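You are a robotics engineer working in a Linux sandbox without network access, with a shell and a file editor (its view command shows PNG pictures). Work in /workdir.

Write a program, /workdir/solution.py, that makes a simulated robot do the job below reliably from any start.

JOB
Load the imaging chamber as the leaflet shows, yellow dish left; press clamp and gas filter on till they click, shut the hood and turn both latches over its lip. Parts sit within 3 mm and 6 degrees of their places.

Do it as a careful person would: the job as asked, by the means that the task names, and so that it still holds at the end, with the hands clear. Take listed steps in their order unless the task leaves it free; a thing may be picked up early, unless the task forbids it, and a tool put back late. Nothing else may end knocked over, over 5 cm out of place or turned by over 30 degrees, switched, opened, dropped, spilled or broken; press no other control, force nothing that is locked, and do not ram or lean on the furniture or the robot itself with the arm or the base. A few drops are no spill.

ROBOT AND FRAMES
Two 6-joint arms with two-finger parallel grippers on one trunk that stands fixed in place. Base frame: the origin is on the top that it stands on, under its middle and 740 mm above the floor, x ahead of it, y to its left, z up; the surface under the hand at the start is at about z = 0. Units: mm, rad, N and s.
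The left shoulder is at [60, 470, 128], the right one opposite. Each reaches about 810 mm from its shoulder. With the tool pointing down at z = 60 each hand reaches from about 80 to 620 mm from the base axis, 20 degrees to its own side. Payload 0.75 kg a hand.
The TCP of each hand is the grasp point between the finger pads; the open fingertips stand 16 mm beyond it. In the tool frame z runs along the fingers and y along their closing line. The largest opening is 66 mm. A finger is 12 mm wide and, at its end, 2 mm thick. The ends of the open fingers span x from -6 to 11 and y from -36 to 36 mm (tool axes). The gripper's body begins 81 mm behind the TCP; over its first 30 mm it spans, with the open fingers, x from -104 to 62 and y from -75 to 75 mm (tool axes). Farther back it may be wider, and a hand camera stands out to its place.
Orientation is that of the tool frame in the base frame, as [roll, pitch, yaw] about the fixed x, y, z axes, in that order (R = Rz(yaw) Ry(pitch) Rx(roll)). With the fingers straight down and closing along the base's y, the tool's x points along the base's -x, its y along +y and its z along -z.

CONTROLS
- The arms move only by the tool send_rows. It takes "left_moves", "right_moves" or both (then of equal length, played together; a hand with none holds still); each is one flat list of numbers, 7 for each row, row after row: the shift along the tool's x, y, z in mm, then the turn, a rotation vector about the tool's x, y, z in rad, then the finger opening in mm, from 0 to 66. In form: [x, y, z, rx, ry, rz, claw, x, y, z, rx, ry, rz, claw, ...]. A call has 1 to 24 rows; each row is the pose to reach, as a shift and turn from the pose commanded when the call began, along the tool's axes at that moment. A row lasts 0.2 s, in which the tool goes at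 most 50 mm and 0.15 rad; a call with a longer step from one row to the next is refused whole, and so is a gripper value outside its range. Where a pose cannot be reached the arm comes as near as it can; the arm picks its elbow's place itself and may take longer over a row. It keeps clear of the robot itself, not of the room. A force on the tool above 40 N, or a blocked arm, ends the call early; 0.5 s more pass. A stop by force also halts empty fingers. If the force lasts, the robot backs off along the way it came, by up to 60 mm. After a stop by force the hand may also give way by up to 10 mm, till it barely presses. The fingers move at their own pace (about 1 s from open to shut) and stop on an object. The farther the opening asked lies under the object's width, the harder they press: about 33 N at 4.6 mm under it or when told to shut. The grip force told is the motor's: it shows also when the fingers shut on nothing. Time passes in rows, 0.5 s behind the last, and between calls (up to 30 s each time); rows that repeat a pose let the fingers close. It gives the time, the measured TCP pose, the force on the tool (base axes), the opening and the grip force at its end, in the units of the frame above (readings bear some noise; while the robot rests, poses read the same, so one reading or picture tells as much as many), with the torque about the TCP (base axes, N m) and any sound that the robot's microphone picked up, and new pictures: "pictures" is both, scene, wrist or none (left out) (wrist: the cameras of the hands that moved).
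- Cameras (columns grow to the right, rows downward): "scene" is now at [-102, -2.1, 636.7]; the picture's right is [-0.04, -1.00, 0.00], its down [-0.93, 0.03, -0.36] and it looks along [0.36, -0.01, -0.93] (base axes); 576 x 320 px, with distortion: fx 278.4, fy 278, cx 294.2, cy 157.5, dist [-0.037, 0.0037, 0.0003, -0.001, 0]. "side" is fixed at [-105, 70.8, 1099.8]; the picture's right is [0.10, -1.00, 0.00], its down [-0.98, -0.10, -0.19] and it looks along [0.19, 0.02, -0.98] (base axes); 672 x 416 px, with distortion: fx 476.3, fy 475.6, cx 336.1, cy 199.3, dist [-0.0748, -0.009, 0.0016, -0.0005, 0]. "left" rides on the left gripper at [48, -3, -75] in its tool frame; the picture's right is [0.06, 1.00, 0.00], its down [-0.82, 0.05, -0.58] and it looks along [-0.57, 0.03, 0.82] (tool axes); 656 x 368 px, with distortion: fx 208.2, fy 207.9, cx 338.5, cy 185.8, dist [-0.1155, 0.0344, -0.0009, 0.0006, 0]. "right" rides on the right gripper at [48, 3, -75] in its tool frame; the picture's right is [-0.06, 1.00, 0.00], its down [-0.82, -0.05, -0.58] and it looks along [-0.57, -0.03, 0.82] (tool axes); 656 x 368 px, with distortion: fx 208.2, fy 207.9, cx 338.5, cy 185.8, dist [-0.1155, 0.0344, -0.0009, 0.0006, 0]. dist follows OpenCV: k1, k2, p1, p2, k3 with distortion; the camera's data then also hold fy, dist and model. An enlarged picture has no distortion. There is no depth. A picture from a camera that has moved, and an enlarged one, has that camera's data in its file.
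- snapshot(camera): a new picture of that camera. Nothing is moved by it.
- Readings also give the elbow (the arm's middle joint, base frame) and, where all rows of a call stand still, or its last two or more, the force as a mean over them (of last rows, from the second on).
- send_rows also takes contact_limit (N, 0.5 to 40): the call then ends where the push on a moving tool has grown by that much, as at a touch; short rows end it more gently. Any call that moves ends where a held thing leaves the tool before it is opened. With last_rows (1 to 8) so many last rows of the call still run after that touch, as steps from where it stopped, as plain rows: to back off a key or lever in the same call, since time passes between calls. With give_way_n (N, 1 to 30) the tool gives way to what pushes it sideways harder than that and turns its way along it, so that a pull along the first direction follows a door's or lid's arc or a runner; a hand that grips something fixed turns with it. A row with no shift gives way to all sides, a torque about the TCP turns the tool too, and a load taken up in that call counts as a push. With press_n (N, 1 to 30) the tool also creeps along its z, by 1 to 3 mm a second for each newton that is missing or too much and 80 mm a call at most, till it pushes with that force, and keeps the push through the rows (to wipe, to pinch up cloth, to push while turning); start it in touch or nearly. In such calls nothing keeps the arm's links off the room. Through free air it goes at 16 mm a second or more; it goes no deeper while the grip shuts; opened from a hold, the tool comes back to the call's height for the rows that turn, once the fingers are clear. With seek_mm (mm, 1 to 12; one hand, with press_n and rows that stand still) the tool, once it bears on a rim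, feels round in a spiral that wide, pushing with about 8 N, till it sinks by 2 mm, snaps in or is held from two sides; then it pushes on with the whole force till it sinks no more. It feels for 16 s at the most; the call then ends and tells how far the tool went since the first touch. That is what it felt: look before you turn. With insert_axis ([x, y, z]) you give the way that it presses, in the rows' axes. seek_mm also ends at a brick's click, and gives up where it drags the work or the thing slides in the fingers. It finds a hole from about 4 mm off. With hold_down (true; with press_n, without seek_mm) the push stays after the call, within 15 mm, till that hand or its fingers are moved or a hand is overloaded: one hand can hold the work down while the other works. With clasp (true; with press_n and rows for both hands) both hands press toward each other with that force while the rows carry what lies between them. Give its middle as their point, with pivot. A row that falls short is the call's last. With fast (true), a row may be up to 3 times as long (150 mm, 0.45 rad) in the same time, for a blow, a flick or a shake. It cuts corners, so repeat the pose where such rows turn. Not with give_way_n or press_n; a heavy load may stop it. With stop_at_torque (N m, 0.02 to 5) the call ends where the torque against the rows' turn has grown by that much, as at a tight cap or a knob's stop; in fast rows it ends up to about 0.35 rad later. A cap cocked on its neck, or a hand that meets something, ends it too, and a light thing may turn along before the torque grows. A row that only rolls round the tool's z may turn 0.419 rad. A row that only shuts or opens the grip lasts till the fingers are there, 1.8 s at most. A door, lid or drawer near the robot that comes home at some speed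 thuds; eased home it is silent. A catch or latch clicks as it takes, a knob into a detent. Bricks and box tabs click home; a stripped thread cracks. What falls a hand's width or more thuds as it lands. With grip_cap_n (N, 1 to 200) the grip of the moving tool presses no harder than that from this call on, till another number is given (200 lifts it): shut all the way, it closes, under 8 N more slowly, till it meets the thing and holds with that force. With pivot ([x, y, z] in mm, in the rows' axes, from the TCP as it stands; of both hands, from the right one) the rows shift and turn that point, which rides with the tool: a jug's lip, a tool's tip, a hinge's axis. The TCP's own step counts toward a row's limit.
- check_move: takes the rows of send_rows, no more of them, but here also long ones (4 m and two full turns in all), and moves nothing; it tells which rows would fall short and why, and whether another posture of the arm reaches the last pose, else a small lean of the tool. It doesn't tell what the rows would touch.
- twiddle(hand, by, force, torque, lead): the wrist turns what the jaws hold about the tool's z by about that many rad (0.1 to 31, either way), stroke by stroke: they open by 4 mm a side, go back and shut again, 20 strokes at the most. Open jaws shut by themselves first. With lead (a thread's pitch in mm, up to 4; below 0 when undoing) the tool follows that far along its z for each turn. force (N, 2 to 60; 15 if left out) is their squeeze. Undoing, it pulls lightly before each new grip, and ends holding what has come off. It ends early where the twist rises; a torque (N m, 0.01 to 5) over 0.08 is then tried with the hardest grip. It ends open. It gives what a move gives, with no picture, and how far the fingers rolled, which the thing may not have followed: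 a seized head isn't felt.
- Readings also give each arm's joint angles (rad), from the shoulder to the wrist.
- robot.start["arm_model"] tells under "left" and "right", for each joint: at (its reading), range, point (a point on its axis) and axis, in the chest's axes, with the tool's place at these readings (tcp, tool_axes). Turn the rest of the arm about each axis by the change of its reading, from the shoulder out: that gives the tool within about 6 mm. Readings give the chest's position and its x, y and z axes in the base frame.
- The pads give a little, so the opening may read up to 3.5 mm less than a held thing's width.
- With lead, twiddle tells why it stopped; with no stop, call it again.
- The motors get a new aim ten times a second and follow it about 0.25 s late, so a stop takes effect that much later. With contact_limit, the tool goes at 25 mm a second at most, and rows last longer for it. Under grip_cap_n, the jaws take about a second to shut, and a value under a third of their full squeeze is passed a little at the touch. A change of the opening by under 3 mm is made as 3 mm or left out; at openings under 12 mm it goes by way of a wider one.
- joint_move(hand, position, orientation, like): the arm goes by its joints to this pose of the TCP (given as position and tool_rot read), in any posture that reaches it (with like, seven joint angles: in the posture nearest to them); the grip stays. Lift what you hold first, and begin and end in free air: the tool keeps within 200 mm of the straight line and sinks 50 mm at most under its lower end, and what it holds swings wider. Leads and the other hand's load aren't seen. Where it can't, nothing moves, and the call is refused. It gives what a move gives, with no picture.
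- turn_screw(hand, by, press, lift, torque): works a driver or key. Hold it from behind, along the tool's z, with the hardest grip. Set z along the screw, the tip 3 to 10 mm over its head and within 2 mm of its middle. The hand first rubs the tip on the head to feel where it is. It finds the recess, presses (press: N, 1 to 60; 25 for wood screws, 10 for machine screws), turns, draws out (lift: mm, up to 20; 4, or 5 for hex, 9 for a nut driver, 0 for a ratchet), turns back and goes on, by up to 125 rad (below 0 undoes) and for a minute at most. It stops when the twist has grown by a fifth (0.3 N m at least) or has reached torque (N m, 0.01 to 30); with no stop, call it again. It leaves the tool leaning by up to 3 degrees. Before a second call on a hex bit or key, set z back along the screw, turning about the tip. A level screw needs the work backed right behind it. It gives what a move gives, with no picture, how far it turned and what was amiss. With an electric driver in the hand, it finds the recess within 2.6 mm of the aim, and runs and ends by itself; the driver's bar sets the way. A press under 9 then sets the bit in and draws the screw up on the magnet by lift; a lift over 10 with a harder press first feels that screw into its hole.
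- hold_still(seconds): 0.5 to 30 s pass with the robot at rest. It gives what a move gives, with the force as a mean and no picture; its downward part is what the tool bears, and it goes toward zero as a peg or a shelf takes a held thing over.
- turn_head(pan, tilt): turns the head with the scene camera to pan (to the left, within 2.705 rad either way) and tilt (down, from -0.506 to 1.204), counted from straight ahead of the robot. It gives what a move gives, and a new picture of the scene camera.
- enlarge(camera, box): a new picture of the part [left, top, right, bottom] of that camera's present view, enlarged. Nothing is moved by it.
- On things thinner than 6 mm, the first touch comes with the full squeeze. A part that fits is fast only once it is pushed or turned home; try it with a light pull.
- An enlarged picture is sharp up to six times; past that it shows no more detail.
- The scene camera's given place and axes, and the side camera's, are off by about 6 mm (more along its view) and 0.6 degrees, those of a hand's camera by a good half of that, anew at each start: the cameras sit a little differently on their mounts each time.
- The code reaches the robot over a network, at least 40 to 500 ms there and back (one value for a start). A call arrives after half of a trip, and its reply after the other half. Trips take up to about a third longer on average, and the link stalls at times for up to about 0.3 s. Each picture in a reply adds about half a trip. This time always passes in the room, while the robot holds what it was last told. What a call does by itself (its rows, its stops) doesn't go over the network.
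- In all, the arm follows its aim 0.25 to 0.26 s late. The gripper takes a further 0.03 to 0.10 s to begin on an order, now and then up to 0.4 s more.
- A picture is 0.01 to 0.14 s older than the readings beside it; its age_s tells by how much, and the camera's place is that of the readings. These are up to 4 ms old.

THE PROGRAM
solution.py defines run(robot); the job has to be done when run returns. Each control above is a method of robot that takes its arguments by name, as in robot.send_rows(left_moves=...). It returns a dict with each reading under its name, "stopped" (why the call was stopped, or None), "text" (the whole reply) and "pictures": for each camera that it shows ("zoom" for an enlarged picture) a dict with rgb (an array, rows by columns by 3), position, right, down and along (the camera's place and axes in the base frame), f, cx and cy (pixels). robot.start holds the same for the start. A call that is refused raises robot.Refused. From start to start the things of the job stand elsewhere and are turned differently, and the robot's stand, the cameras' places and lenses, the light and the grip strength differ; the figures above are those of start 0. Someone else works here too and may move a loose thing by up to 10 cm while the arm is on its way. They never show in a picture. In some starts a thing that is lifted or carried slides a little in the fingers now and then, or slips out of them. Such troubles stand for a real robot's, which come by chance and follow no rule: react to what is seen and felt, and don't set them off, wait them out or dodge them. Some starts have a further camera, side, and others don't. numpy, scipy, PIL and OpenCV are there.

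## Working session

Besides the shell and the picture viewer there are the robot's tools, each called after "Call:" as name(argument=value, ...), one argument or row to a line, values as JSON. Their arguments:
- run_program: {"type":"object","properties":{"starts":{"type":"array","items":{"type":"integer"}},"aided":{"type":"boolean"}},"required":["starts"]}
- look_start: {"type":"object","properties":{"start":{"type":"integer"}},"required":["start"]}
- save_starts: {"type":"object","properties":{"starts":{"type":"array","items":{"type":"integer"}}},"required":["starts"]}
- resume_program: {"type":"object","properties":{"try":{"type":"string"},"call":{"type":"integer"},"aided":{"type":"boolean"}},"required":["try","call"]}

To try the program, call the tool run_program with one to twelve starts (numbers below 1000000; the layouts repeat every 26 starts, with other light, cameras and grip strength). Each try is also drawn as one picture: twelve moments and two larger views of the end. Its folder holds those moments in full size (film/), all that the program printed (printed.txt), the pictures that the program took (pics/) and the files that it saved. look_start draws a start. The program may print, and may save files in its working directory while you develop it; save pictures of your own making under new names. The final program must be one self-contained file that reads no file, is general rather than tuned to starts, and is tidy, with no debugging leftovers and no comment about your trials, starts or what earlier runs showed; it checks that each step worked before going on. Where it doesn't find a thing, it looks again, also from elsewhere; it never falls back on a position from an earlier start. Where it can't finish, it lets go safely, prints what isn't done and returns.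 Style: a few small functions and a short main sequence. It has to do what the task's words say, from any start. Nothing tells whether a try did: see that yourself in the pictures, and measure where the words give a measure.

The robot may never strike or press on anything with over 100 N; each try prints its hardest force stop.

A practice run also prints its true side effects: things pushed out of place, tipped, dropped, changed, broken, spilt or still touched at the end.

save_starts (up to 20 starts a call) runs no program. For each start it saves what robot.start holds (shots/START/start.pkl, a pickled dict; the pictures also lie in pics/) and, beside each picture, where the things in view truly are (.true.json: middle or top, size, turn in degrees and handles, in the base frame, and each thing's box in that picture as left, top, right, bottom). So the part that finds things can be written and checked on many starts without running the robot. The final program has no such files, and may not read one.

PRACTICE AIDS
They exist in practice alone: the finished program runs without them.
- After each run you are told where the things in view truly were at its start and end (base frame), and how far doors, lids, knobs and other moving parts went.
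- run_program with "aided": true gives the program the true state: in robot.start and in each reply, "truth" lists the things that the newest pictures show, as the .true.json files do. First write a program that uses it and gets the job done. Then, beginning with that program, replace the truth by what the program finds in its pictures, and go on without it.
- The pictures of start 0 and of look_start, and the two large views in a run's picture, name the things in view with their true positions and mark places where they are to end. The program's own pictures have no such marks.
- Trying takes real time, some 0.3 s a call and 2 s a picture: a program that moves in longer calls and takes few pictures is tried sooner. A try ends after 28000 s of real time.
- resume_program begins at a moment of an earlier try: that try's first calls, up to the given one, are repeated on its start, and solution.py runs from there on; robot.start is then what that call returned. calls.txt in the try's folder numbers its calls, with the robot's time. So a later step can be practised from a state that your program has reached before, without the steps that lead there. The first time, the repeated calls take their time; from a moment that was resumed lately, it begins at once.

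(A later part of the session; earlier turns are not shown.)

```bash
cd /workdir/dev; ls; cat b.sh; wc -l s[1-8]_*.py; cat s1_poses.py s2_solids.py
```

```text
a1.pkl
a1.py
a2.py
b.sh
ba.py
ba2.py
base.py
build.sh
c1.py
c2.pkl
c2.py
c3.py
d1.py
d2.py
d3.py
d4.py
e1.py
e2.py
e3.py
e4.py
e5.py
f1.py
f2.py
f3.py
f4.pkl
f4.py
f5.pkl
f5.py
guard2.pkl
h0.py
j1.py
j2.py
log.txt
m1.py
mont.py
old
p1_geom.py
p2_vision.py
s1_poses.py
s2_solids.py
s3_vision.py
s4_cell.py
s5_hand.py
s6_steps.py
st.py
stats.py
t1.py
t2.py
t3.py
t4.py
t5.py
t6.py
t7.py
t8.py
t9.py
tools.py
u1.py
u2.py
u3.py
u4.py
u5.py
u6.py
v1.py
v2.py
v3.py
v4.py
v5.py
vt.py
w1.py
w2.py
z0.py
z1.py
ze.py
zs.py
zx.py
#!/bin/bash
cd /workdir/dev; cat s[1-8]_*.py z0.py z1.py "$@" > ../solution.py; python3 -c "exec(open('../solution.py').read())"
   88 s1_poses.py
  137 s2_solids.py
  158 s3_vision.py
  184 s4_cell.py
  238 s5_hand.py
  286 s6_steps.py
 1091 total
"""Loads the live-cell imaging chamber as its leaflet shows, shuts the hood and latches it.

Things are modelled as convex solids whose outlines are fitted to the pictures: the head camera
finds them, and the hand cameras measure hand, part and seat. Units are mm, rad and N. Poses are
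4 x 4 matrices in a level frame that is the base frame as nearly as the head camera can tell.
"""
from contextlib import suppress
from copy import copy
from dataclasses import dataclass
from functools import cache, partial
from itertools import product

import cv2
import numpy as np
from scipy.spatial import ConvexHull
from scipy.spatial.transform import Rotation

PI = np.pi


class Trouble(Exception):
    """A step did not work."""


# ------------------------------------------------------------------ poses

def frame(at=(0, 0, 0), turn=(0, 0, 0)):
    """The pose with this place and this rotation vector."""
    pose = np.eye(4)
    pose[:3, :3] = cv2.Rodrigues(np.array(turn, float))[0]
    pose[:3, 3] = at
    return pose


def shift(x=0.0, y=0.0, z=0.0):
    return frame(at=(x, y, z))


def spin(x=0.0, y=0.0, z=0.0):
    return frame(turn=(x, y, z))


def inv(matrix):
    return np.linalg.inv(matrix)


def apply(pose, points):
    return np.asarray(points, float) @ pose[:3, :3].T + pose[:3, 3]


def nudge(pose, twist):
    """The pose shifted by twist[:3] and turned about its own origin by twist[3:], in outer axes."""
    moved = frame(turn=twist[3:]) @ pose
    moved[:3, 3] = pose[:3, 3] + twist[:3]
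    return moved


def twist_to(pose, goal):
    """The twist that nudges pose to goal."""
    turn = Rotation.from_matrix(goal[:3, :3] @ pose[:3, :3].T).as_rotvec()
    return np.r_[goal[:3, 3] - pose[:3, 3], turn]


def between(start, goal, step):
    """Evenly spaced poses after start up to goal, at most step mm and step / 250 rad apart."""
    twist = twist_to(start, goal)
    count = int(max(np.linalg.norm(twist[:3]), 250 * np.linalg.norm(twist[3:])) / step) + 1
    return [nudge(start, twist * n / count) for n in range(1, count + 1)]


def yaw_of(pose):
    return np.arctan2(pose[1, 0], pose[0, 0])


def level(pose, z):
    """The upright pose at height z with the same x, y and yaw."""
    return shift(*pose[:2, 3], z) @ spin(z=yaw_of(pose))


def wrap(angle, period):
    return (angle + period / 2) % period - period / 2


def doubt(across, up, tilt, yaw):
    """The covariance of a twist with these standard deviations."""
    return np.diag(np.square([across, across, up, tilt, tilt, yaw]))


# ------------------------------------------------------------------ solids

class Solid:
    """A convex body. Its tone is a weighting of R, G and B that is higher on it than beside it.

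    A solid without a tone only stands in the way; a flat one is only a mark on another.
    """

    def __init__(self, corners, tone=None, flat=False, spacing=3.0):
        self.corners, self.tone, self.flat = np.array(corners, float), tone, flat
        hull, edges = ConvexHull(self.corners), []
        for i, k in product(range(len(hull.simplices)), range(3)):
            one, other = hull.equations[i, :3], hull.equations[hull.neighbors[i, k], :3]
            a, b = self.corners[np.delete(hull.simplices[i], k)]
            length = np.linalg.norm(b - a)
            if i < hull.neighbors[i, k] and one @ other < 0.9999 and length > 0.5:
                count = max(1, round(length / spacing))
                edges += [(a + (b - a) * (n + 0.5) / count, (b - a) / length, one, other) for n in range(count)]
        self.faces, self.edges = np.unique(hull.equations.round(6), axis=0), np.array(edges)
        self.points = np.r_[self.corners, self.edges[::max(1, round(6 / spacing)), 0]]

    def moved(self, pose):
        twin = copy(self)
        twin.corners, twin.points = apply(pose, self.corners), apply(pose, self.points)
        twin.faces, twin.edges = self.faces @ inv(pose), self.edges @ pose[:3, :3].T
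        twin.edges[:, 0] += pose[:3, 3]
        return twin

    def outline(self, eye):
        """Rows of: a point on the outline as seen from eye, the edge's way there, the way outward."""
        point, along, one, other = self.edges.transpose(1, 0, 2)
        rim = (((eye - point) * one).sum(1) > 0) != (((eye - point) * other).sum(1) > 0)
        return np.c_[point, along, one + other][rim]

    def covers(self, eye, points, margin=0.0):
        """Which of the points lie behind this body."""
        height = self.faces[:, :3] @ eye + self.faces[:, 3] - margin
        rate = (points - eye) @ self.faces[:, :3].T
        cross = -height / np.where(np.abs(rate) < 1e-9, 1e-9, rate)
        enter = np.where(rate < 0, cross, 0).max(1)
        leave = np.where(rate >= 0, cross, 1).min(1).clip(max=1)
        return (leave - enter) * np.linalg.norm(points - eye, axis=1) > 0.3

    def distance(self, points):
        """How far the nearest of the points is, at least, outside this body."""
        return (self.faces[:, :3] @ points.T + self.faces[:, 3:]).max(0).min()


def prism(plan, z, tone=None, spacing=3.0):
    """A solid with this plan between two heights, or a flat mark at one height."""
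    flat = np.isscalar(z)
    return Solid([(*point, c) for point in plan for c in ((z, z + 0.05) if flat else z)], tone, flat, spacing)


def box(x, y, z, tone=None, spacing=3.0):
    return prism(list(product(x, y)), z, tone, spacing)


def disc(radius, z, tone=None, at=(0, 0)):
    angles = np.linspace(0, 2 * PI, 16 if tone is None else 32, endpoint=False)
    return prism(at + 1.003 * radius * np.c_[np.cos(angles), np.sin(angles)], z, tone, 3.0 if tone else 10.0)


def moved(solids, pose):
    return [solid.moved(pose) for solid in solids]


def both(size):
    return -size, size


def against(tone):
    return tuple(-weight for weight in tone)


# ------------------------------------------------------------------ shapes of the job's things

BRIGHT, DARK, ANY = (.33, .33, .33), (-.33, -.33, -.33), (0, 0, 0)
RED, GREEN, BLUE = (.7, -.7, 0), (-.7, .7, 0), (-.7, 0, .7)
YELLOW, ORANGE, CREAM = (.2, .5, -.7), (.7, 0, -.7), (.9, .1, -.5)

CHAMBER = [box((-97, 74.8), (-126.8, 98.9), 8, ANY, 6), box((-96, 74), (-126, 98), (0, 7.5), spacing=10),
           box(both(59.8), both(84.85), (8, 23.9), DARK), box((57, 75), both(70), (7, 28), spacing=10),
           box((-83, -69.2), (27.1, 40.9), 8, YELLOW), box((-83, -69.2), (-40.9, -27.1), 8, RED),
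           disc(8.5, (8, 25.9), GREEN, (0, -110)), disc(3.5, (26, 35.5), at=(0, -110))]
LATCH = [box(both(3.05), both(13.4), (33.4, 48), ORANGE, 1.5), disc(8, (8.5, 33))]
HOOD = [box((-122.7, -3.2), both(84.8), (0.8, 33.7), DARK, 6), box((-130, -123), both(71), (0, 4)),
        box((-144.7, -123), both(15.1), (18.9, 30.6), BLUE)]
HINGE, HOOD_OPEN, HANDLE = shift(63, 0, 24), np.radians(105), (-137.5, 0, 24.7)
LEAFLET = [Solid([(x + thick, y, z) for x, z in ((-96, 1), (50, 260)) for y in both(210) for thick in (0, .1)],
                 CREAM, flat=True, spacing=12),
           Solid([(x, y, z) for x, z in ((-94, 0), (52, 259), (96, 0)) for y in both(209)], spacing=15)]

TROUGH = [box(both(70), both(11.75), 19, ANY), box(both(67.2), both(9), 19, DARK),
          box(both(66), both(8), 15, BRIGHT), box(both(69.9), both(11.7), (0, 14.9), spacing=6),
          *(box(x, y, (14.9, 18.9), spacing=10) for side in both(1) for x, y in (
              (both(69.9), (9.1 * side, 11.7 * side)), ((67.3 * side, 69.9 * side), both(11.7))))]
CARRIER = [box(both(70), both(29.9), 7, BLUE), box(both(69.9), both(29.8), (0, 6.9), spacing=6),
           disc(19.2, 7, DARK, (34, 0)), disc(19.2, 7, DARK, (-34, 0)),
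           disc(8.05, 22.1, against(BLUE)), disc(7.9, (7, 22)), disc(5.95, 32.8, against(BLUE)), disc(5.8, (22, 32.7))]
DISH = [disc(17.7, 14, ORANGE), disc(15.5, 14, against(ORANGE)), disc(18, (2, 8.7), ORANGE), disc(15, (8.7, 13.9))]
COVER = [disc(20.5, (0, 9.5), ANY), disc(20.5, 9.5, BRIGHT), disc(13.2, 9.5, DARK)]
CLAMP_PLAN = [(a * x, b * y) for x, y in ((57.2, 0), (56.2, 8), (51.2, 17), (42.1, 22))
              for a, b in product(both(1), both(1))]
CLAMP = [prism(CLAMP_PLAN, 2.7, RED), prism(CLAMP_PLAN, (0, 2.6), spacing=6),
         disc(13.7, 2.7, against(RED), (34, 0)), disc(13.7, 2.7, against(RED), (-34, 0)),
         disc(11.1, (2.7, 16.9)), disc(11.2, 17, ANY), disc(6.25, 17, DARK)]
FILTER = [disc(15.15, 15.5, GREEN), disc(15, 23, BRIGHT), disc(15.1, (15.6, 22.9)),
          disc(5.5, (0, 15.5)), disc(3, (23, 32))]
PEG = [disc(21.7, (0, 8))]
CLUTTER = [box(both(900), both(900), (0, 27), spacing=900)]  # where a loose thing may have been put unseen


# ------------------------------------------------------------------ shapes of the robot

MAST = [disc(51, (0, 45)), disc(42, (45, 100)),
        Solid([(x + a, b, z) for x, z in ((-3, 100), (-125, 450)) for a, b, _ in disc(19, 0).corners], spacing=15)]
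BASES = [disc(radius, z, at=(60, y)) for y in both(470) for radius, z in ((108, (0, 12)), (70, (12, 150)))]
TIPS = shift(2.6, 0, 16)                                  # the middle of the fingertips, in the tool frame
DOWN = spin(y=PI)
FINGER = np.array([(-2.3, -.1, 15.9), (7.55, -.1, 16.05), (7.5, 1.45, 16.2), (-2.3, 1.45, 15.9),
                   (-19.06, 4.57, -30), (14.7, 17.7, -20), (15.5, 0, -20), (-17, 17.7, -30)])
FINGER_BULK = np.array([(x, y, z) for x, z, thick in ((-2.5, 16, 2), (7.7, 16, 2), (-21, -35, 25), (26, -35, 25),
                                                      (-21, -81, 28), (30, -81, 28)) for y in (0, thick)])
GRIPPER = [box(both(27), both(75), (-111, -81), spacing=10), box((30, 68), both(22), (-111, -68), spacing=10),
           box((-104, -27), both(20), (-150, -96), spacing=15), box(both(35), both(40), (-230, -111), spacing=20)]


def fingers(shape, opening, tone=None, spacing=1.5):
    return [Solid((shape + (0, opening / 2, 0)) * (1, side, 1), tone, spacing=spacing) for side in both(1)]


@cache
def hand_solids(opening):
    return fingers(FINGER_BULK, opening, spacing=6) + GRIPPER
```

```bash
cd /workdir/dev; cat s3_vision.py s4_cell.py
```

```text
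# ------------------------------------------------------------------ pictures

class View:
    """A picture and the pose of its camera."""

    def __init__(self, picture):
        self.rgb = np.asarray(picture["rgb"], np.float32)
        self.focal = np.array([picture["f"], picture.get("fy", picture["f"])])
        self.centre = np.array([picture["cx"], picture["cy"]]) - 0.5
        self.dist = picture.get("dist", np.zeros(5))
        self.pose = shift(*picture["position"])
        self.pose[:3, :3] = Rotation.from_matrix(np.c_[picture["right"], picture["down"], picture["along"]]).as_matrix()
        self.blockers = []                                # solids that may stand in the way

    def project(self, points):
        local = apply(inv(self.pose), np.atleast_2d(points))
        x, y = (local[:, :2] / local[:, 2:].clip(min=1e-3)).T
        k1, k2, p1, p2, k3 = self.dist
        r2 = (x * x + y * y).clip(max=1.4 * np.square(self.centre / self.focal).sum())
        gain = 1 + r2 * (k1 + r2 * (k2 + r2 * k3))
        bent = np.c_[x * gain + 2 * p1 * x * y + p2 * (r2 + 2 * x * x),
                     y * gain + 2 * p2 * x * y + p1 * (r2 + 2 * y * y)]
        return (bent * self.focal + self.centre).clip(-1e4, 1e4)

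    def inside(self, pixels):
        return ((pixels > 3) & (pixels < np.array(self.rgb.shape[1::-1]) - 4)).all(-1)

    def colours(self, pixels):
        return cv2.remap(self.rgb, np.float32(pixels), None, cv2.INTER_LINEAR, borderMode=cv2.BORDER_REPLICATE)

    def shows(self, points):
        shown = self.inside(self.project(points))
        for solid in self.blockers:
            if not solid.flat:
                shown[shown] = ~solid.covers(self.pose[:3, 3], points[shown], 1.0)
        return shown


def rims(solids, eye):
    """The outline rows of the solids that they do not hide from eye themselves, each with its tone."""
    rows = [np.c_[rim, np.tile((*solid.tone, n), (len(rim), 1))]
            for n, solid in enumerate(solids) if solid.tone for rim in [solid.outline(eye)]]
    rows = np.vstack(rows)
    for n, solid in enumerate(solids):
        if not solid.flat:
            rows = rows[(rows[:, 12] == n) | ~solid.covers(eye, rows[:, :3])]
    return rows[:, :12]


def outline(view, solids, pose):
    """The visible outline: its pixels, outward normals, outward motion per twist, and tones."""
    rows = rims(solids, apply(inv(pose), view.pose[:3, 3]))
    rows = rows[view.shows(apply(pose, rows[:, :3]))]
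    points, along, out = apply(pose, rows[:, :3]), rows[:, 3:6] @ pose[:3, :3].T, rows[:, 6:9] @ pose[:3, :3].T
    pixels = view.project(points)
    slope = np.stack([view.project(points + 0.01 * axis) - pixels for axis in np.eye(3)], -1) * 100
    tangent = np.einsum("nij,nj->ni", slope, along)
    normal = tangent[:, ::-1] * (1, -1) / np.linalg.norm(tangent, axis=1, keepdims=True).clip(min=1e-9)
    pull = np.einsum("ni,nij->nj", normal, slope)
    side = np.sign((pull * out).sum(1, keepdims=True))
    return pixels, normal * side, np.c_[pull, np.cross(points - pose[:3, 3], pull)] * side, rows[:, 9:]


def contrast(view, pixels, normal, tones, step, reach):
    """The drop in tone across the outline, at -reach..reach steps along each normal."""
    across = (np.arange(-reach - 1, reach + 2) * np.reshape(step, (-1, 1)))[..., None] * normal[:, None]
    aside = (normal[:, ::-1] * (1, -1))[:, None]
    strip = sum(view.colours(pixels[:, None] + across + k * aside) for k in (-1, 0, 1)) / 3
    drop = strip[:, :-2] - strip[:, 2:]
    return np.where(tones.any(1, keepdims=True), np.einsum("nkc,nc->nk", drop, tones), np.abs(drop).mean(-1))


def nearest_edges(view, pixels, normal, tones, slack):
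    """How far out the picture's edge lies from each outline pixel, and how much that counts."""
    drop, offsets = contrast(view, pixels, normal, tones, 0.75, 7), 0.75 * np.arange(-6, 7)
    peaks = drop[:, 1:-1].clip(min=0) * (drop[:, 1:-1] >= drop[:, :-2]) * (drop[:, 1:-1] > drop[:, 2:])
    best = (np.sqrt(peaks) * np.exp(-(offsets / slack) ** 2 / 6)).argmax(1)
    before, at, after = (drop[np.arange(len(drop)), best + k] for k in range(3))
    gap = offsets[best] + 0.75 * (0.5 * (after - before) / (2 * at - before - after).clip(min=1e-3)).clip(-1, 1)
    return gap, np.tanh((at - 3).clip(min=0) / 8) / (1 + (gap / slack) ** 2) ** 2


def fit_once(view, solids, guess, covariance, rng):
    """Tries random twists on ever finer scales, then polishes on the nearest edges."""
    prior, pose, width = inv(covariance), guess, None
    while width is None or width > 1.3:
        pixels, normal, motion, tones = outline(view, solids, pose)
        if len(pixels) < 12:
            return guess, 0.0, 0 * prior
        gram = motion.T @ motion / len(motion)
        width = np.sqrt(np.trace(gram @ covariance)) if width is None else 0.6 * width
        spread = 1.5 * inv(prior + gram / width ** 2)
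        trials = np.r_[np.zeros((1, 6)), rng.standard_normal((1500, 6)) @ np.linalg.cholesky(spread).T]
        step = (np.sqrt(((motion @ spread) * motion).sum(1, keepdims=True)) / 4).clip(min=0.7)
        strength = np.tanh(contrast(view, pixels, normal, tones, step, 14).clip(min=0) / 25)
        cells = np.rint(motion @ trials.T / step).clip(-14, 14).astype(int) + 14
        away = trials + twist_to(guess, pose)
        score = np.take_along_axis(strength, cells, 1).mean(0) - 0.004 * ((away @ prior) * away).sum(1)
        pose = nudge(pose, trials[np.argsort(-score)[:4]].mean(0))
    for slack in (2.0, 1.4, 1.0, 0.8, 0.8):
        pixels, normal, motion, tones = outline(view, solids, pose)
        if len(pixels) < 12:
            return guess, 0.0, 0 * prior
        gap, weight = nearest_edges(view, pixels, normal, tones, slack)
        information = motion.T @ (motion * weight[:, None])
        pull = motion.T @ (weight * gap) - prior @ twist_to(guess, pose)
        pose = nudge(pose, np.linalg.solve(prior + information, pull))
    found = normal[weight > 0.15]
    return pose, np.linalg.eigvals(inv(normal.T @ normal + np.eye(2) / 2) @ found.T @ found).real.min(), information


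def fit(view, solids, guess, covariance, tries=3):
    """The pose near guess at which the solids best match the view, the share of their outline that
    is found there (in its worst direction), and the information that the view gives about that pose."""
    return max((fit_once(view, solids, guess, covariance, np.random.default_rng(n)) for n in range(tries)),
               key=lambda result: result[1])


def search(view, solids, period, area, z=0.0, count=4):
    """The count upright poses at height z, in area (x from, to, y from, to), that match best."""
    cell = max(1.0, max(np.hypot(*solid.corners[:, :2].T).max() for solid in solids) / 70)
    stride, pad, yaws = (2, 73, np.arange(-period / 2, period / 2, PI / 90)) if period else (1, 25, [0.0])
    xs, ys = (np.arange(low - pad * cell, high + pad * cell, cell) for low, high in (area[:2], area[2:]))
    grid = np.stack(np.meshgrid(xs, ys, indexing="ij"), -1)
    eye = view.pose[:3, 3] - (xs.mean(), ys.mean(), z)

    @cache
    def rectified(height):
        points = np.dstack([grid, np.full(grid.shape[:2], z + height)])
        rays = points[::5, ::5] - view.pose[:3, 3]
        on_table = view.pose[:3, 3] + rays * (1 - view.pose[2, 3]) / rays[..., 2:]
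        shown = view.shows(on_table.reshape(-1, 3)).reshape(rays.shape[:2]).repeat(5, 0).repeat(5, 1)
        colours = view.colours(view.project(points.reshape(-1, 3)).reshape(grid.shape))
        return np.where(shown[:len(xs), :len(ys), None], colours, np.nan)

    @cache
    def toned(height, tone):
        return rectified(height) @ np.float32(tone)

    def probe(row, yaw, outward):
        i, j = pad + np.rint(spin(z=yaw)[:2, :2] @ (row[:2] / cell + outward * row[6:8])).astype(int)
        picture = toned(3 * cell * round(row[2] / 3 / cell), tuple(row[9:]) if row[9:].any() else BRIGHT)
        return picture[i:i + len(xs) - 2 * pad:stride, j:j + len(ys) - 2 * pad:stride]

    def match(yaw):
        rows = rims(solids, apply(spin(z=-yaw), eye))
        return np.nansum([(probe(row, yaw, -1.3) - probe(row, yaw, 1.3)).clip(-20, 20)
                          for row in rows[::1 + len(rows) // 70]], 0)

    scores = np.array([match(yaw) for yaw in yaws])
    best, places, poses = scores.max(0), grid[pad:-pad:stride, pad:-pad:stride], []
    for _ in range(count):
        i, j = np.unravel_index(best.argmax(), best.shape)
        poses.append(shift(*places[i, j], z) @ spin(z=yaws[scores[:, i, j].argmax()]))
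        best[np.linalg.norm(places - places[i, j], axis=-1) < 25 * cell] = -np.inf
    return poses


# ------------------------------------------------------------------ the things on the table

TABLE = (-110, 560, -450, 450)                            # where things are looked for: x from, to, y from, to
TABLE_TOP = [box(TABLE[:2], both(400), 0, spacing=900)]
LOOKOUTS = ((390, 70), (280, 260), (100, 240))            # from where the hands look for what is hidden


@dataclass(eq=False)
class Thing:
    name: str
    solids: list
    period: float = 2 * PI                                # the turn after which it looks the same; 0 if round
    rest: float = 0.0                                     # the height at which it waits
    yellow: bool = None                                   # tells the dishes apart
    pose: np.ndarray = None
    fixed: bool = False                                   # it belongs to the chamber, or sits in it

    def body(self):
        return moved(self.solids, self.pose)


@dataclass(eq=False)
class Part(Thing):
    base: Thing = None                                    # what it is set on
    seat: np.ndarray = None                               # its pose on that base
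    entry: float = 0.0                                    # how far over the seat it first meets the base
    width: float = 0.0                                    # its width where it is gripped
    tips: float = 0.0                                     # the height of the fingertips over its bottom
    clicks: bool = False
    origin: np.ndarray = None                             # where it was picked up
    tried: tuple = ()                                     # the tool's poses at earlier grips

    def place(self):
        return self.base.pose @ self.seat


def leaflet_parts(chamber):
    """The parts in the leaflet's order."""
    across = spin(z=PI / 2)
    trough = Part("trough", TROUGH, PI, base=chamber, seat=shift(33, 0, 16) @ across, entry=8, width=24, tips=12)
    carrier = Part("carrier", CARRIER, PI, base=chamber, seat=shift(-19, 0, 16) @ across, entry=8, width=16, tips=11)
    dishes = [Part(f"{colour} dish", DISH, 0, yellow=colour == "yellow", base=carrier, seat=shift(x, 0, 3),
                   entry=4, width=35, tips=6.5) for colour, x in (("yellow", 34), ("red", -34))]
    covers = [Part(f"cover of the {dish.name}", COVER, 0, base=dish, seat=shift(z=7), entry=7, width=41, tips=2.5)
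              for dish in dishes]
    clamp = Part("clamp", CLAMP, PI, base=carrier, seat=shift(z=20.7), entry=13, width=22.5, tips=5, clicks=True)
    gas_filter = Part("gas filter", FILTER, 0, rest=8, base=chamber, seat=shift(0, -110, 26), entry=10,
                      width=30.5, tips=10, clicks=True)
    return [trough, carrier, *dishes, *covers, clamp, gas_filter]


def has_yellow_rim(view, pose):
    rim = apply(pose, disc(16.6, 14).corners)
    red, green, blue = np.median(view.colours(view.project(rim)[None])[0], axis=0)
    return green - blue > 0.25 * (red - blue)


def is_gone(view, thing):
    in_sight = view.shows(apply(thing.pose, thing.solids[0].corners)).mean() > 0.5
    return in_sight and fit(view, thing.solids, thing.pose, doubt(1.5, .5, .003, .01), tries=1)[1] < 0.35


class Cell:
    """What is known of the things, and the cameras that look for them."""

    def __init__(self, robot):
        self.robot, self.cameras, self.mounts = robot, [], {}
        self.chamber = Thing("chamber", CHAMBER, fixed=True)
        self.hood = Thing("hood", HOOD, fixed=True)
        self.latches = [Thing(f"{side} latch", LATCH, PI, fixed=True) for side in ("left", "right")]
        self.leaflet, self.peg = Thing("leaflet", LEAFLET), Thing("peg", PEG)
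        self.parts = leaflet_parts(self.chamber)
        self.hands = [Hand(self, side) for side in ("left", "right")]

    def known(self, but=None):
        things = [self.chamber, self.hood, *self.latches, self.leaflet, self.peg, *self.parts]
        return [thing for thing in things if thing.pose is not None and thing is not but]

    def bodies(self, but=None):
        return MAST + BASES + [solid for thing in self.known(but) for solid in thing.body()]

    def blockers(self, but=None):
        return self.bodies(but) + [solid for hand in self.hands for solid in moved(hand_solids(40), hand.pose())]

    def landmarks(self, but=None):
        """The chamber with all that sits in it, in its own frame."""
        return [solid for thing in self.known(but) if thing.fixed
                for solid in moved(thing.solids, inv(self.chamber.pose) @ thing.pose)]

    def hood_at(self, angle):
        return self.chamber.pose @ HINGE @ spin(y=angle)

    def set_chamber(self, pose):
        self.chamber.pose = pose
        self.hood.pose = self.hood_at(HOOD_OPEN)
        for latch, y in zip(self.latches, (55, -55)):
            latch.pose = pose @ shift(-78, y)

    def picture(self, camera, whole=None, around=None):
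        """A view from the head or side camera: all of it, or enlarged around some points."""
        if whole is None:
            view = View(self.robot.snapshot(camera=camera)["pictures"][camera])
        else:
            pixels = whole.project(around)
            middle, half = (pixels.max(0) + pixels.min(0)) / 2, (np.ptp(pixels, axis=0) / 2 + 6).clip(min=40)
            limits = np.clip([middle - half, middle + half], 0, whole.rgb.shape[1::-1])
            view = View(self.robot.enlarge(camera=camera, box=limits.ravel().tolist())["pictures"]["zoom"])
        view.pose = view.pose @ self.mounts.get(camera, np.eye(4))
        return view

    def close_up(self, camera, whole, solids, pose):
        corners = apply(pose, np.vstack([solid.corners for solid in solids]))
        return self.picture(camera, whole, corners)

    def find_chamber(self, camera):
        """Finds the chamber with the head or side camera, and by it that camera's errors."""
        whole = self.picture(camera)
        for guess in [self.chamber.pose] if self.mounts else search(whole, CHAMBER, 2 * PI, (60, 460, -250, 250)):
            self.set_chamber(guess)
            view = self.close_up(camera, whole, self.landmarks(), guess)
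            pose, quality, _ = fit(view, self.landmarks(), guess, doubt(12, 12, .015, .025), tries=6)
            if quality > 0.55:
                self.set_chamber(guess if self.mounts else level(pose, 0))
                self.mounts[camera] = inv(view.pose) @ self.chamber.pose @ inv(pose) @ view.pose
                return True
        return False

    def set_up(self):
        """Ties all cameras to the chamber."""
        for pan, tilt in ((0, 1.2), (0.25, 1.1), (-0.25, 1.1), (0, 1.0)):
            self.robot.turn_head(pan=pan, tilt=tilt)
            if self.find_chamber("scene"):
                break
        else:
            raise Trouble("the chamber is not found")
        self.cameras = ["scene"] + ["side"] * ("side" in self.robot.start["pictures"] and self.find_chamber("side"))
        for hand in self.hands:
            hand.find_fingers()
            hand.look()

    def park(self):
        for hand in self.hands:
            hand.park()

    def outlooks(self, thing):
        """Ever more views of the table, each with a way to look closer at the thing in some pose."""
        for camera in self.cameras:
            whole = self.picture(camera)
            wide = whole if thing is self.leaflet else self.close_up(camera, whole, TABLE_TOP, np.eye(4))
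            wide.blockers = self.blockers(self.peg)
            yield wide, partial(self.close_up, camera, whole, thing.solids)
        for (x, y), hand in product(LOOKOUTS, self.hands):
            self.park()
            hand.jaws(66)
            with suppress(Trouble):
                hand.travel(shift(x, y * hand.sign, 130) @ spin(z=hand.yaw) @ DOWN, margin=25)
            view = hand.look(self.peg)
            yield view, lambda pose: view

    def find(self, thing):
        """Looks for a loose thing all over the table."""
        thing.pose = None
        for wide, closer in self.outlooks(thing):
            for guess in search(wide, thing.solids, thing.period, TABLE, thing.rest, 5):
                view = closer(guess)
                view.blockers = wide.blockers
                pose, quality, _ = fit(view, thing.solids, guess, doubt(4, 1.5, .004, .04))
                if quality > 0.55 and thing.yellow in (None, has_yellow_rim(view, pose)):
                    thing.pose = level(pose, thing.rest)
                    return self.park()
        raise Trouble(f"the {thing.name} is not found")

    def survey(self):
        """Finds each loose thing, unless the head camera shows it where it was, or cannot see that place."""
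        whole = self.picture("scene")
        wide = self.close_up("scene", whole, TABLE_TOP, np.eye(4))
        for thing in [self.leaflet, *self.parts]:
            view = whole if thing is self.leaflet else wide
            view.blockers = self.blockers(thing)
            if thing.pose is None or not thing.fixed and is_gone(view, thing):
                self.find(thing)
            if thing.rest and not thing.fixed:
                self.peg.pose = level(thing.pose, 0)
```

```bash
cd /workdir/dev; cat s5_hand.py
```

```text
# ------------------------------------------------------------------ arms

UPPER_ARM, ELBOW_BEND, FOREARM, WRIST = 305.9, 0.197, 300.0, 200.0
FRICTION = np.array([1.2, 11, 7, 1, 3, 1.5]) / 1000         # how far each joint trails its command
PARK = (250, 470, 260)


class Arm:
    """The kinematics of one arm."""

    def __init__(self, side):
        self.side, self.sign = side, 1 if side == "left" else -1
        self.shoulder = np.array([60, 470 * self.sign, 128])
        self.yaw = -self.sign * PI / 2                    # with this yaw its camera looks toward the chamber
        self.home = shift(PARK[0], PARK[1] * self.sign, PARK[2]) @ spin(z=self.yaw) @ DOWN

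    def forward(self, q):
        upper, fore = q[1] + ELBOW_BEND, q[1] + q[2]
        return (shift(*self.shoulder) @ spin(z=q[0]) @ spin(y=upper) @ shift(z=UPPER_ARM) @ spin(y=fore - upper)
                @ shift(z=FOREARM) @ spin(z=q[3]) @ spin(y=q[4]) @ spin(z=q[5]) @ shift(z=WRIST))

    def wrist(self, pose):
        return apply(pose, (0, 0, -WRIST)) - self.shoulder

    def inverse(self, pose):
        x, y, z = self.wrist(pose)
        span, pan, pitch = np.linalg.norm((x, y, z)), np.arctan2(y, x), np.arctan2(np.hypot(x, y), z)
        upper, fore = (pitch + side * np.arccos(np.clip((a * a + span * span - b * b) / (2 * a * span), -1, 1))
                       for side, a, b in ((-1, UPPER_ARM, FOREARM), (1, FOREARM, UPPER_ARM)))
        rest = inv(spin(z=pan) @ spin(y=fore)) @ pose
        return np.array([pan, upper - ELBOW_BEND, fore - upper + ELBOW_BEND, np.arctan2(rest[1, 2], rest[0, 2]),
                         np.arccos(rest[2, 2]), np.arctan2(rest[2, 1], -rest[2, 0])])

    def slack(self, pose):
        """About how many mm the pose is inside of what the arm reaches well."""
        q = self.inverse(pose)
        return min(598 - np.linalg.norm(self.wrist(pose)), 100 * min(q[4] - 0.4, 2.1 - q[4], 2.9 - abs(q[5])))


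class Hand(Arm):
    """An arm that learns its own errors from pictures and moves to true poses."""

    def __init__(self, cell, side):
        super().__init__(side)
        self.cell, self.robot, self.reply = cell, cell.robot, cell.robot.start
        self.error = np.zeros(9)                          # of the six joint readings and of the shoulder's place
        self.doubt = np.diag(np.square([.03] * 6 + [8] * 3))
        self.lead, self.sag = np.zeros(6), np.zeros(6)    # what the joints' commands get added
        self.aim, self.opening = self.read_pose(), 66
        self.mount = self.told_mount = inv(self.aim) @ View(self.reply["pictures"][side]).pose
        self.looked_from = self.inverse(self.aim)
        self.clicked = False
        self.load, self.hold = None, None                 # the part in the fingers and its pose in the tool frame

    def reading(self, name):
        return self.reply[f"{self.side}_{name}"]

    def read_pose(self):
        pose = shift(*self.reading("position"))
        pose[:3, :3] = Rotation.from_euler("xyz", self.reading("tool_rot")).as_matrix()
        return pose

    def pose(self, change=0.0):
        error = self.error + change
        return shift(*error[6:]) @ self.forward(self.inverse(self.read_pose()) + error[:6])

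    def joints_for(self, pose):
        """What the joints read when the tool truly has this pose."""
        return self.inverse(shift(*-self.error[6:]) @ pose) - self.error[:6]

    def rows(self, aims, opening):
        steps = [twist_to(np.eye(4), inv(self.aim) @ aim) for aim in aims]
        return {f"{self.side}_moves": [float(number) for step in steps for number in (*step, opening)]}

    def reaches(self, poses, opening, spare):
        """Whether the robot's own guard lets the hand come to these poses, with some mm to spare."""
        inward = shift(*-spare * poses[0][:2, 3] / np.linalg.norm(poses[0][:2, 3]), -spare / 2)
        aims = [self.forward(self.joints_for(inward @ pose) + self.sag) for pose in (shift(z=60) @ poses[0], *poses)]
        return "short" not in self.robot.check_move(**self.rows(aims, opening))["text"]

    def send(self, aims, **options):
        for first in range(0, len(aims), 24):
            self.reply = self.robot.send_rows(**self.rows(aims[first:first + 24], self.opening), **options)
            self.aim = aims[first:first + 24][-1]
            self.clicked |= any(sound in self.reply.get("heard", "") for sound in ("click", "snap"))
            if self.reply["stopped"] or "out of reach" in self.reply["text"]:
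                self.aim, self.lead, self.sag = self.read_pose(), np.zeros(6), np.zeros(6)
                raise Trouble(f"the {self.side} hand was stopped: {self.reply['stopped'] or 'out of reach'}")

    def follow(self, poses, **options):
        """Moves through true poses, leading each joint by its friction."""
        aims, last = [self.aim], self.inverse(self.read_pose())
        for pose in poses:
            joints = self.joints_for(pose)
            moves = np.abs(joints - last) > 0.0005 + FRICTION / 5
            self.lead = np.where(moves, FRICTION * np.sign(joints - last), self.lead)
            last = np.where(moves, joints, last)
            aims += between(aims[-1], self.forward(joints + self.lead + self.sag), 35)
        self.send(aims[1:] + aims[-1:], **options)

    def go(self, *goals, step=20.0):
        starts = (self.pose(), *goals)
        self.follow([pose for start, goal in zip(starts, goals) for pose in between(start, goal, step)])

    def settle(self, goal, within=0.7):
        """Comes down on goal in free air, again and again, learning how the joints sag."""
        for _ in range(5):
            run_up = shift(z=5) @ goal
            self.follow(between(self.pose(), run_up, 6) + between(run_up, goal, 1.3))
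            if self.reading("wrist_force")[2] > 15:
                raise Trouble(f"something is in the way of the {self.side} hand")
            miss = twist_to(self.pose(), goal)
            self.sag = (self.sag + 0.5 * (self.joints_for(goal) - self.inverse(self.read_pose()))).clip(-.03, .03)
            if np.linalg.norm(miss[:2]) < within and np.linalg.norm(miss[2:] * (.5, 40, 40, 70)) < 2 * within:
                return

    def push(self, height, force):
        """Goes straight down, step by step, to this height, this force or a click."""
        for _ in range(30):
            if self.pose()[2, 3] < height or self.reading("wrist_force")[2] > force or self.clicked:
                break
            self.send([shift(z=-1.5) @ self.aim])

    def jaws(self, opening, force=200):
        self.opening = float(opening)
        self.send([self.aim], grip_cap_n=force)
        return self.reading("opening")

    # -------------------------------------------------------------- looking

    def aim_view(self, view, but=None):
        """Gives the view its camera's true pose and all that stands in its way."""
        view.pose = self.pose() @ self.mount
        view.blockers = moved(fingers(FINGER_BULK, self.reading("opening"), spacing=20), self.pose())
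        if self.load:
            self.load.pose = self.pose() @ self.hold
        view.blockers += MAST + [solid for thing in self.cell.known(but) if not thing.fixed for solid in thing.body()]

    def snapshot(self):
        self.send([self.aim], pictures="wrist")
        return View(self.reply["pictures"][self.side])

    def find_fingers(self):
        """Measures how the camera sits on the gripper."""
        for opening in (40, 25, 55):
            shapes = fingers(FINGER, self.jaws(opening), DARK)
            view = self.snapshot()
            view.pose = self.told_mount
            pose, quality, _ = fit(view, shapes, np.eye(4), doubt(3, 3, .006, .006), tries=6)
            if quality > 0.3:
                self.mount = inv(pose) @ self.told_mount
                return
        raise Trouble(f"the {self.side} camera does not show its fingers")

    def look(self, at=None):
        """Takes a picture, learns the arm's errors from where it shows the chamber, and returns it."""
        view, chamber, joints = self.snapshot(), self.cell.chamber.pose, self.inverse(self.read_pose())
        drift = 0.001 + 0.006 * min(1, np.linalg.norm(joints - self.looked_from))
        self.doubt, self.looked_from = self.doubt + np.diag(np.square([drift] * 6 + [100 * drift] * 3)), joints
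        self.aim_view(view)
        tool = self.pose()
        slope = np.array([twist_to(tool, self.pose(1e-4 * change)) * 1e4 for change in np.eye(9)]).T
        seeming = slope + np.r_[np.cross(slope[3:].T, (chamber - tool)[:3, 3]).T, np.zeros((3, 9))]
        found, quality, information = fit(view, self.cell.landmarks(at), chamber, seeming @ self.doubt @ seeming.T)
        if quality > 0.4:
            gain = self.doubt @ slope.T @ inv(slope @ self.doubt @ slope.T)
            for _ in range(3):
                self.error += gain @ twist_to(self.pose(), chamber @ inv(found) @ tool)
            self.doubt = inv(inv(self.doubt) + seeming.T @ information @ seeming / 4)
        self.aim_view(view, at)
        view.blockers += moved(self.cell.landmarks(at), chamber)
        return view

    def measure(self, thing, covariance):
        """Looks at a thing near where it is thought to be, and returns its pose."""
        view = self.look(thing)
        pose, quality, _ = fit(view, thing.solids, thing.pose, covariance)
        if quality < 0.6:
            other, better, _ = fit(view, thing.solids, thing.pose, 9 * covariance, tries=8)
            if better > quality + 0.15:
                pose, quality = other, better
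        if quality < 0.35:
            thing.pose = thing.pose if thing.fixed else None
            raise Trouble(f"the {thing.name} is not where it was")
        return pose

    # -------------------------------------------------------------- finding a way

    def gaps(self, pose, others, opening):
        """How far the hand at this pose, with its load, stays from each of the other solids."""
        own = hand_solids(round(opening)) + (moved(self.load.solids, self.hold) if self.load else [])
        own = [solid for solid in own if not solid.flat]
        points = apply(pose, np.vstack([solid.points for solid in own]))
        gaps = np.array([other.distance(points) for other in others if not other.flat])
        for n, other in enumerate(other for other in others if not other.flat):
            if gaps[n] < 40:
                local = apply(inv(pose), other.points)
                gaps[n] = min(gaps[n], *(solid.distance(local) for solid in own))
        return gaps

    def travel(self, goal, margin=15):
        """Goes to goal, or as little over it as leaves room, on a low and short way."""
        start, others, ways = self.pose(), self.cell.bodies(self.load) + CLUTTER, []

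        def lift(pose):
            return next((z for z in range(0, 260, 15) if self.slack(shift(z=z) @ pose) > 0
                         and self.gaps(shift(z=z) @ pose, others, self.opening).min() > margin), np.inf)

        for aside in ((0, 0), (-70, 0), (70, 0), (0, 130), (0, -130), (-130, 130), (-130, -130), (130, 0)):
            middle = shift(*aside) @ nudge(start, twist_to(start, goal) / 2)
            line = [start, *between(start, middle, 20), *between(middle, goal, 20)]
            lifts = np.array([lift(pose) for pose in line], float)
            ways.append((len(line) + lifts[1:-1].max() / 5, line, lifts))
            if lifts[1:-1].max() <= 75:
                break
        cost, line, lifts = min(ways, key=lambda way: way[0])
        if not np.isfinite(cost + lifts[-1]):
            raise Trouble(f"the {self.side} hand finds no way")
        lifts[0] = lifts[0] if np.isfinite(lifts[0]) else 0
        lifts[:-1] = np.max([lifts[:-1], lifts[1:], np.r_[0, lifts[:-2]]], axis=0)
        self.go(*(shift(z=z) @ pose for z, pose in zip(lifts, line)), step=30)

    def parked(self):
        return np.linalg.norm(twist_to(self.read_pose(), self.home)) < 20

    def park(self):
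        """Goes to the parking place, and stands there with a command that is known exactly."""
        start = self.pose()
        if self.parked():
            return
        if self.cell.cameras:
            self.travel(self.home)
        else:                                             # nothing is known yet: back, and high over all
            self.go(shift(PARK[0] - start[0, 3], 0, max(0, PARK[2] - start[2, 3])) @ start, self.home, step=30)
        angles = Rotation.from_matrix(self.home[:3, :3]).as_euler("xyz").tolist()
        self.reply = self.robot.joint_move(hand=self.side, position=self.home[:3, 3].tolist(), orientation=angles)
        self.aim = self.home
```

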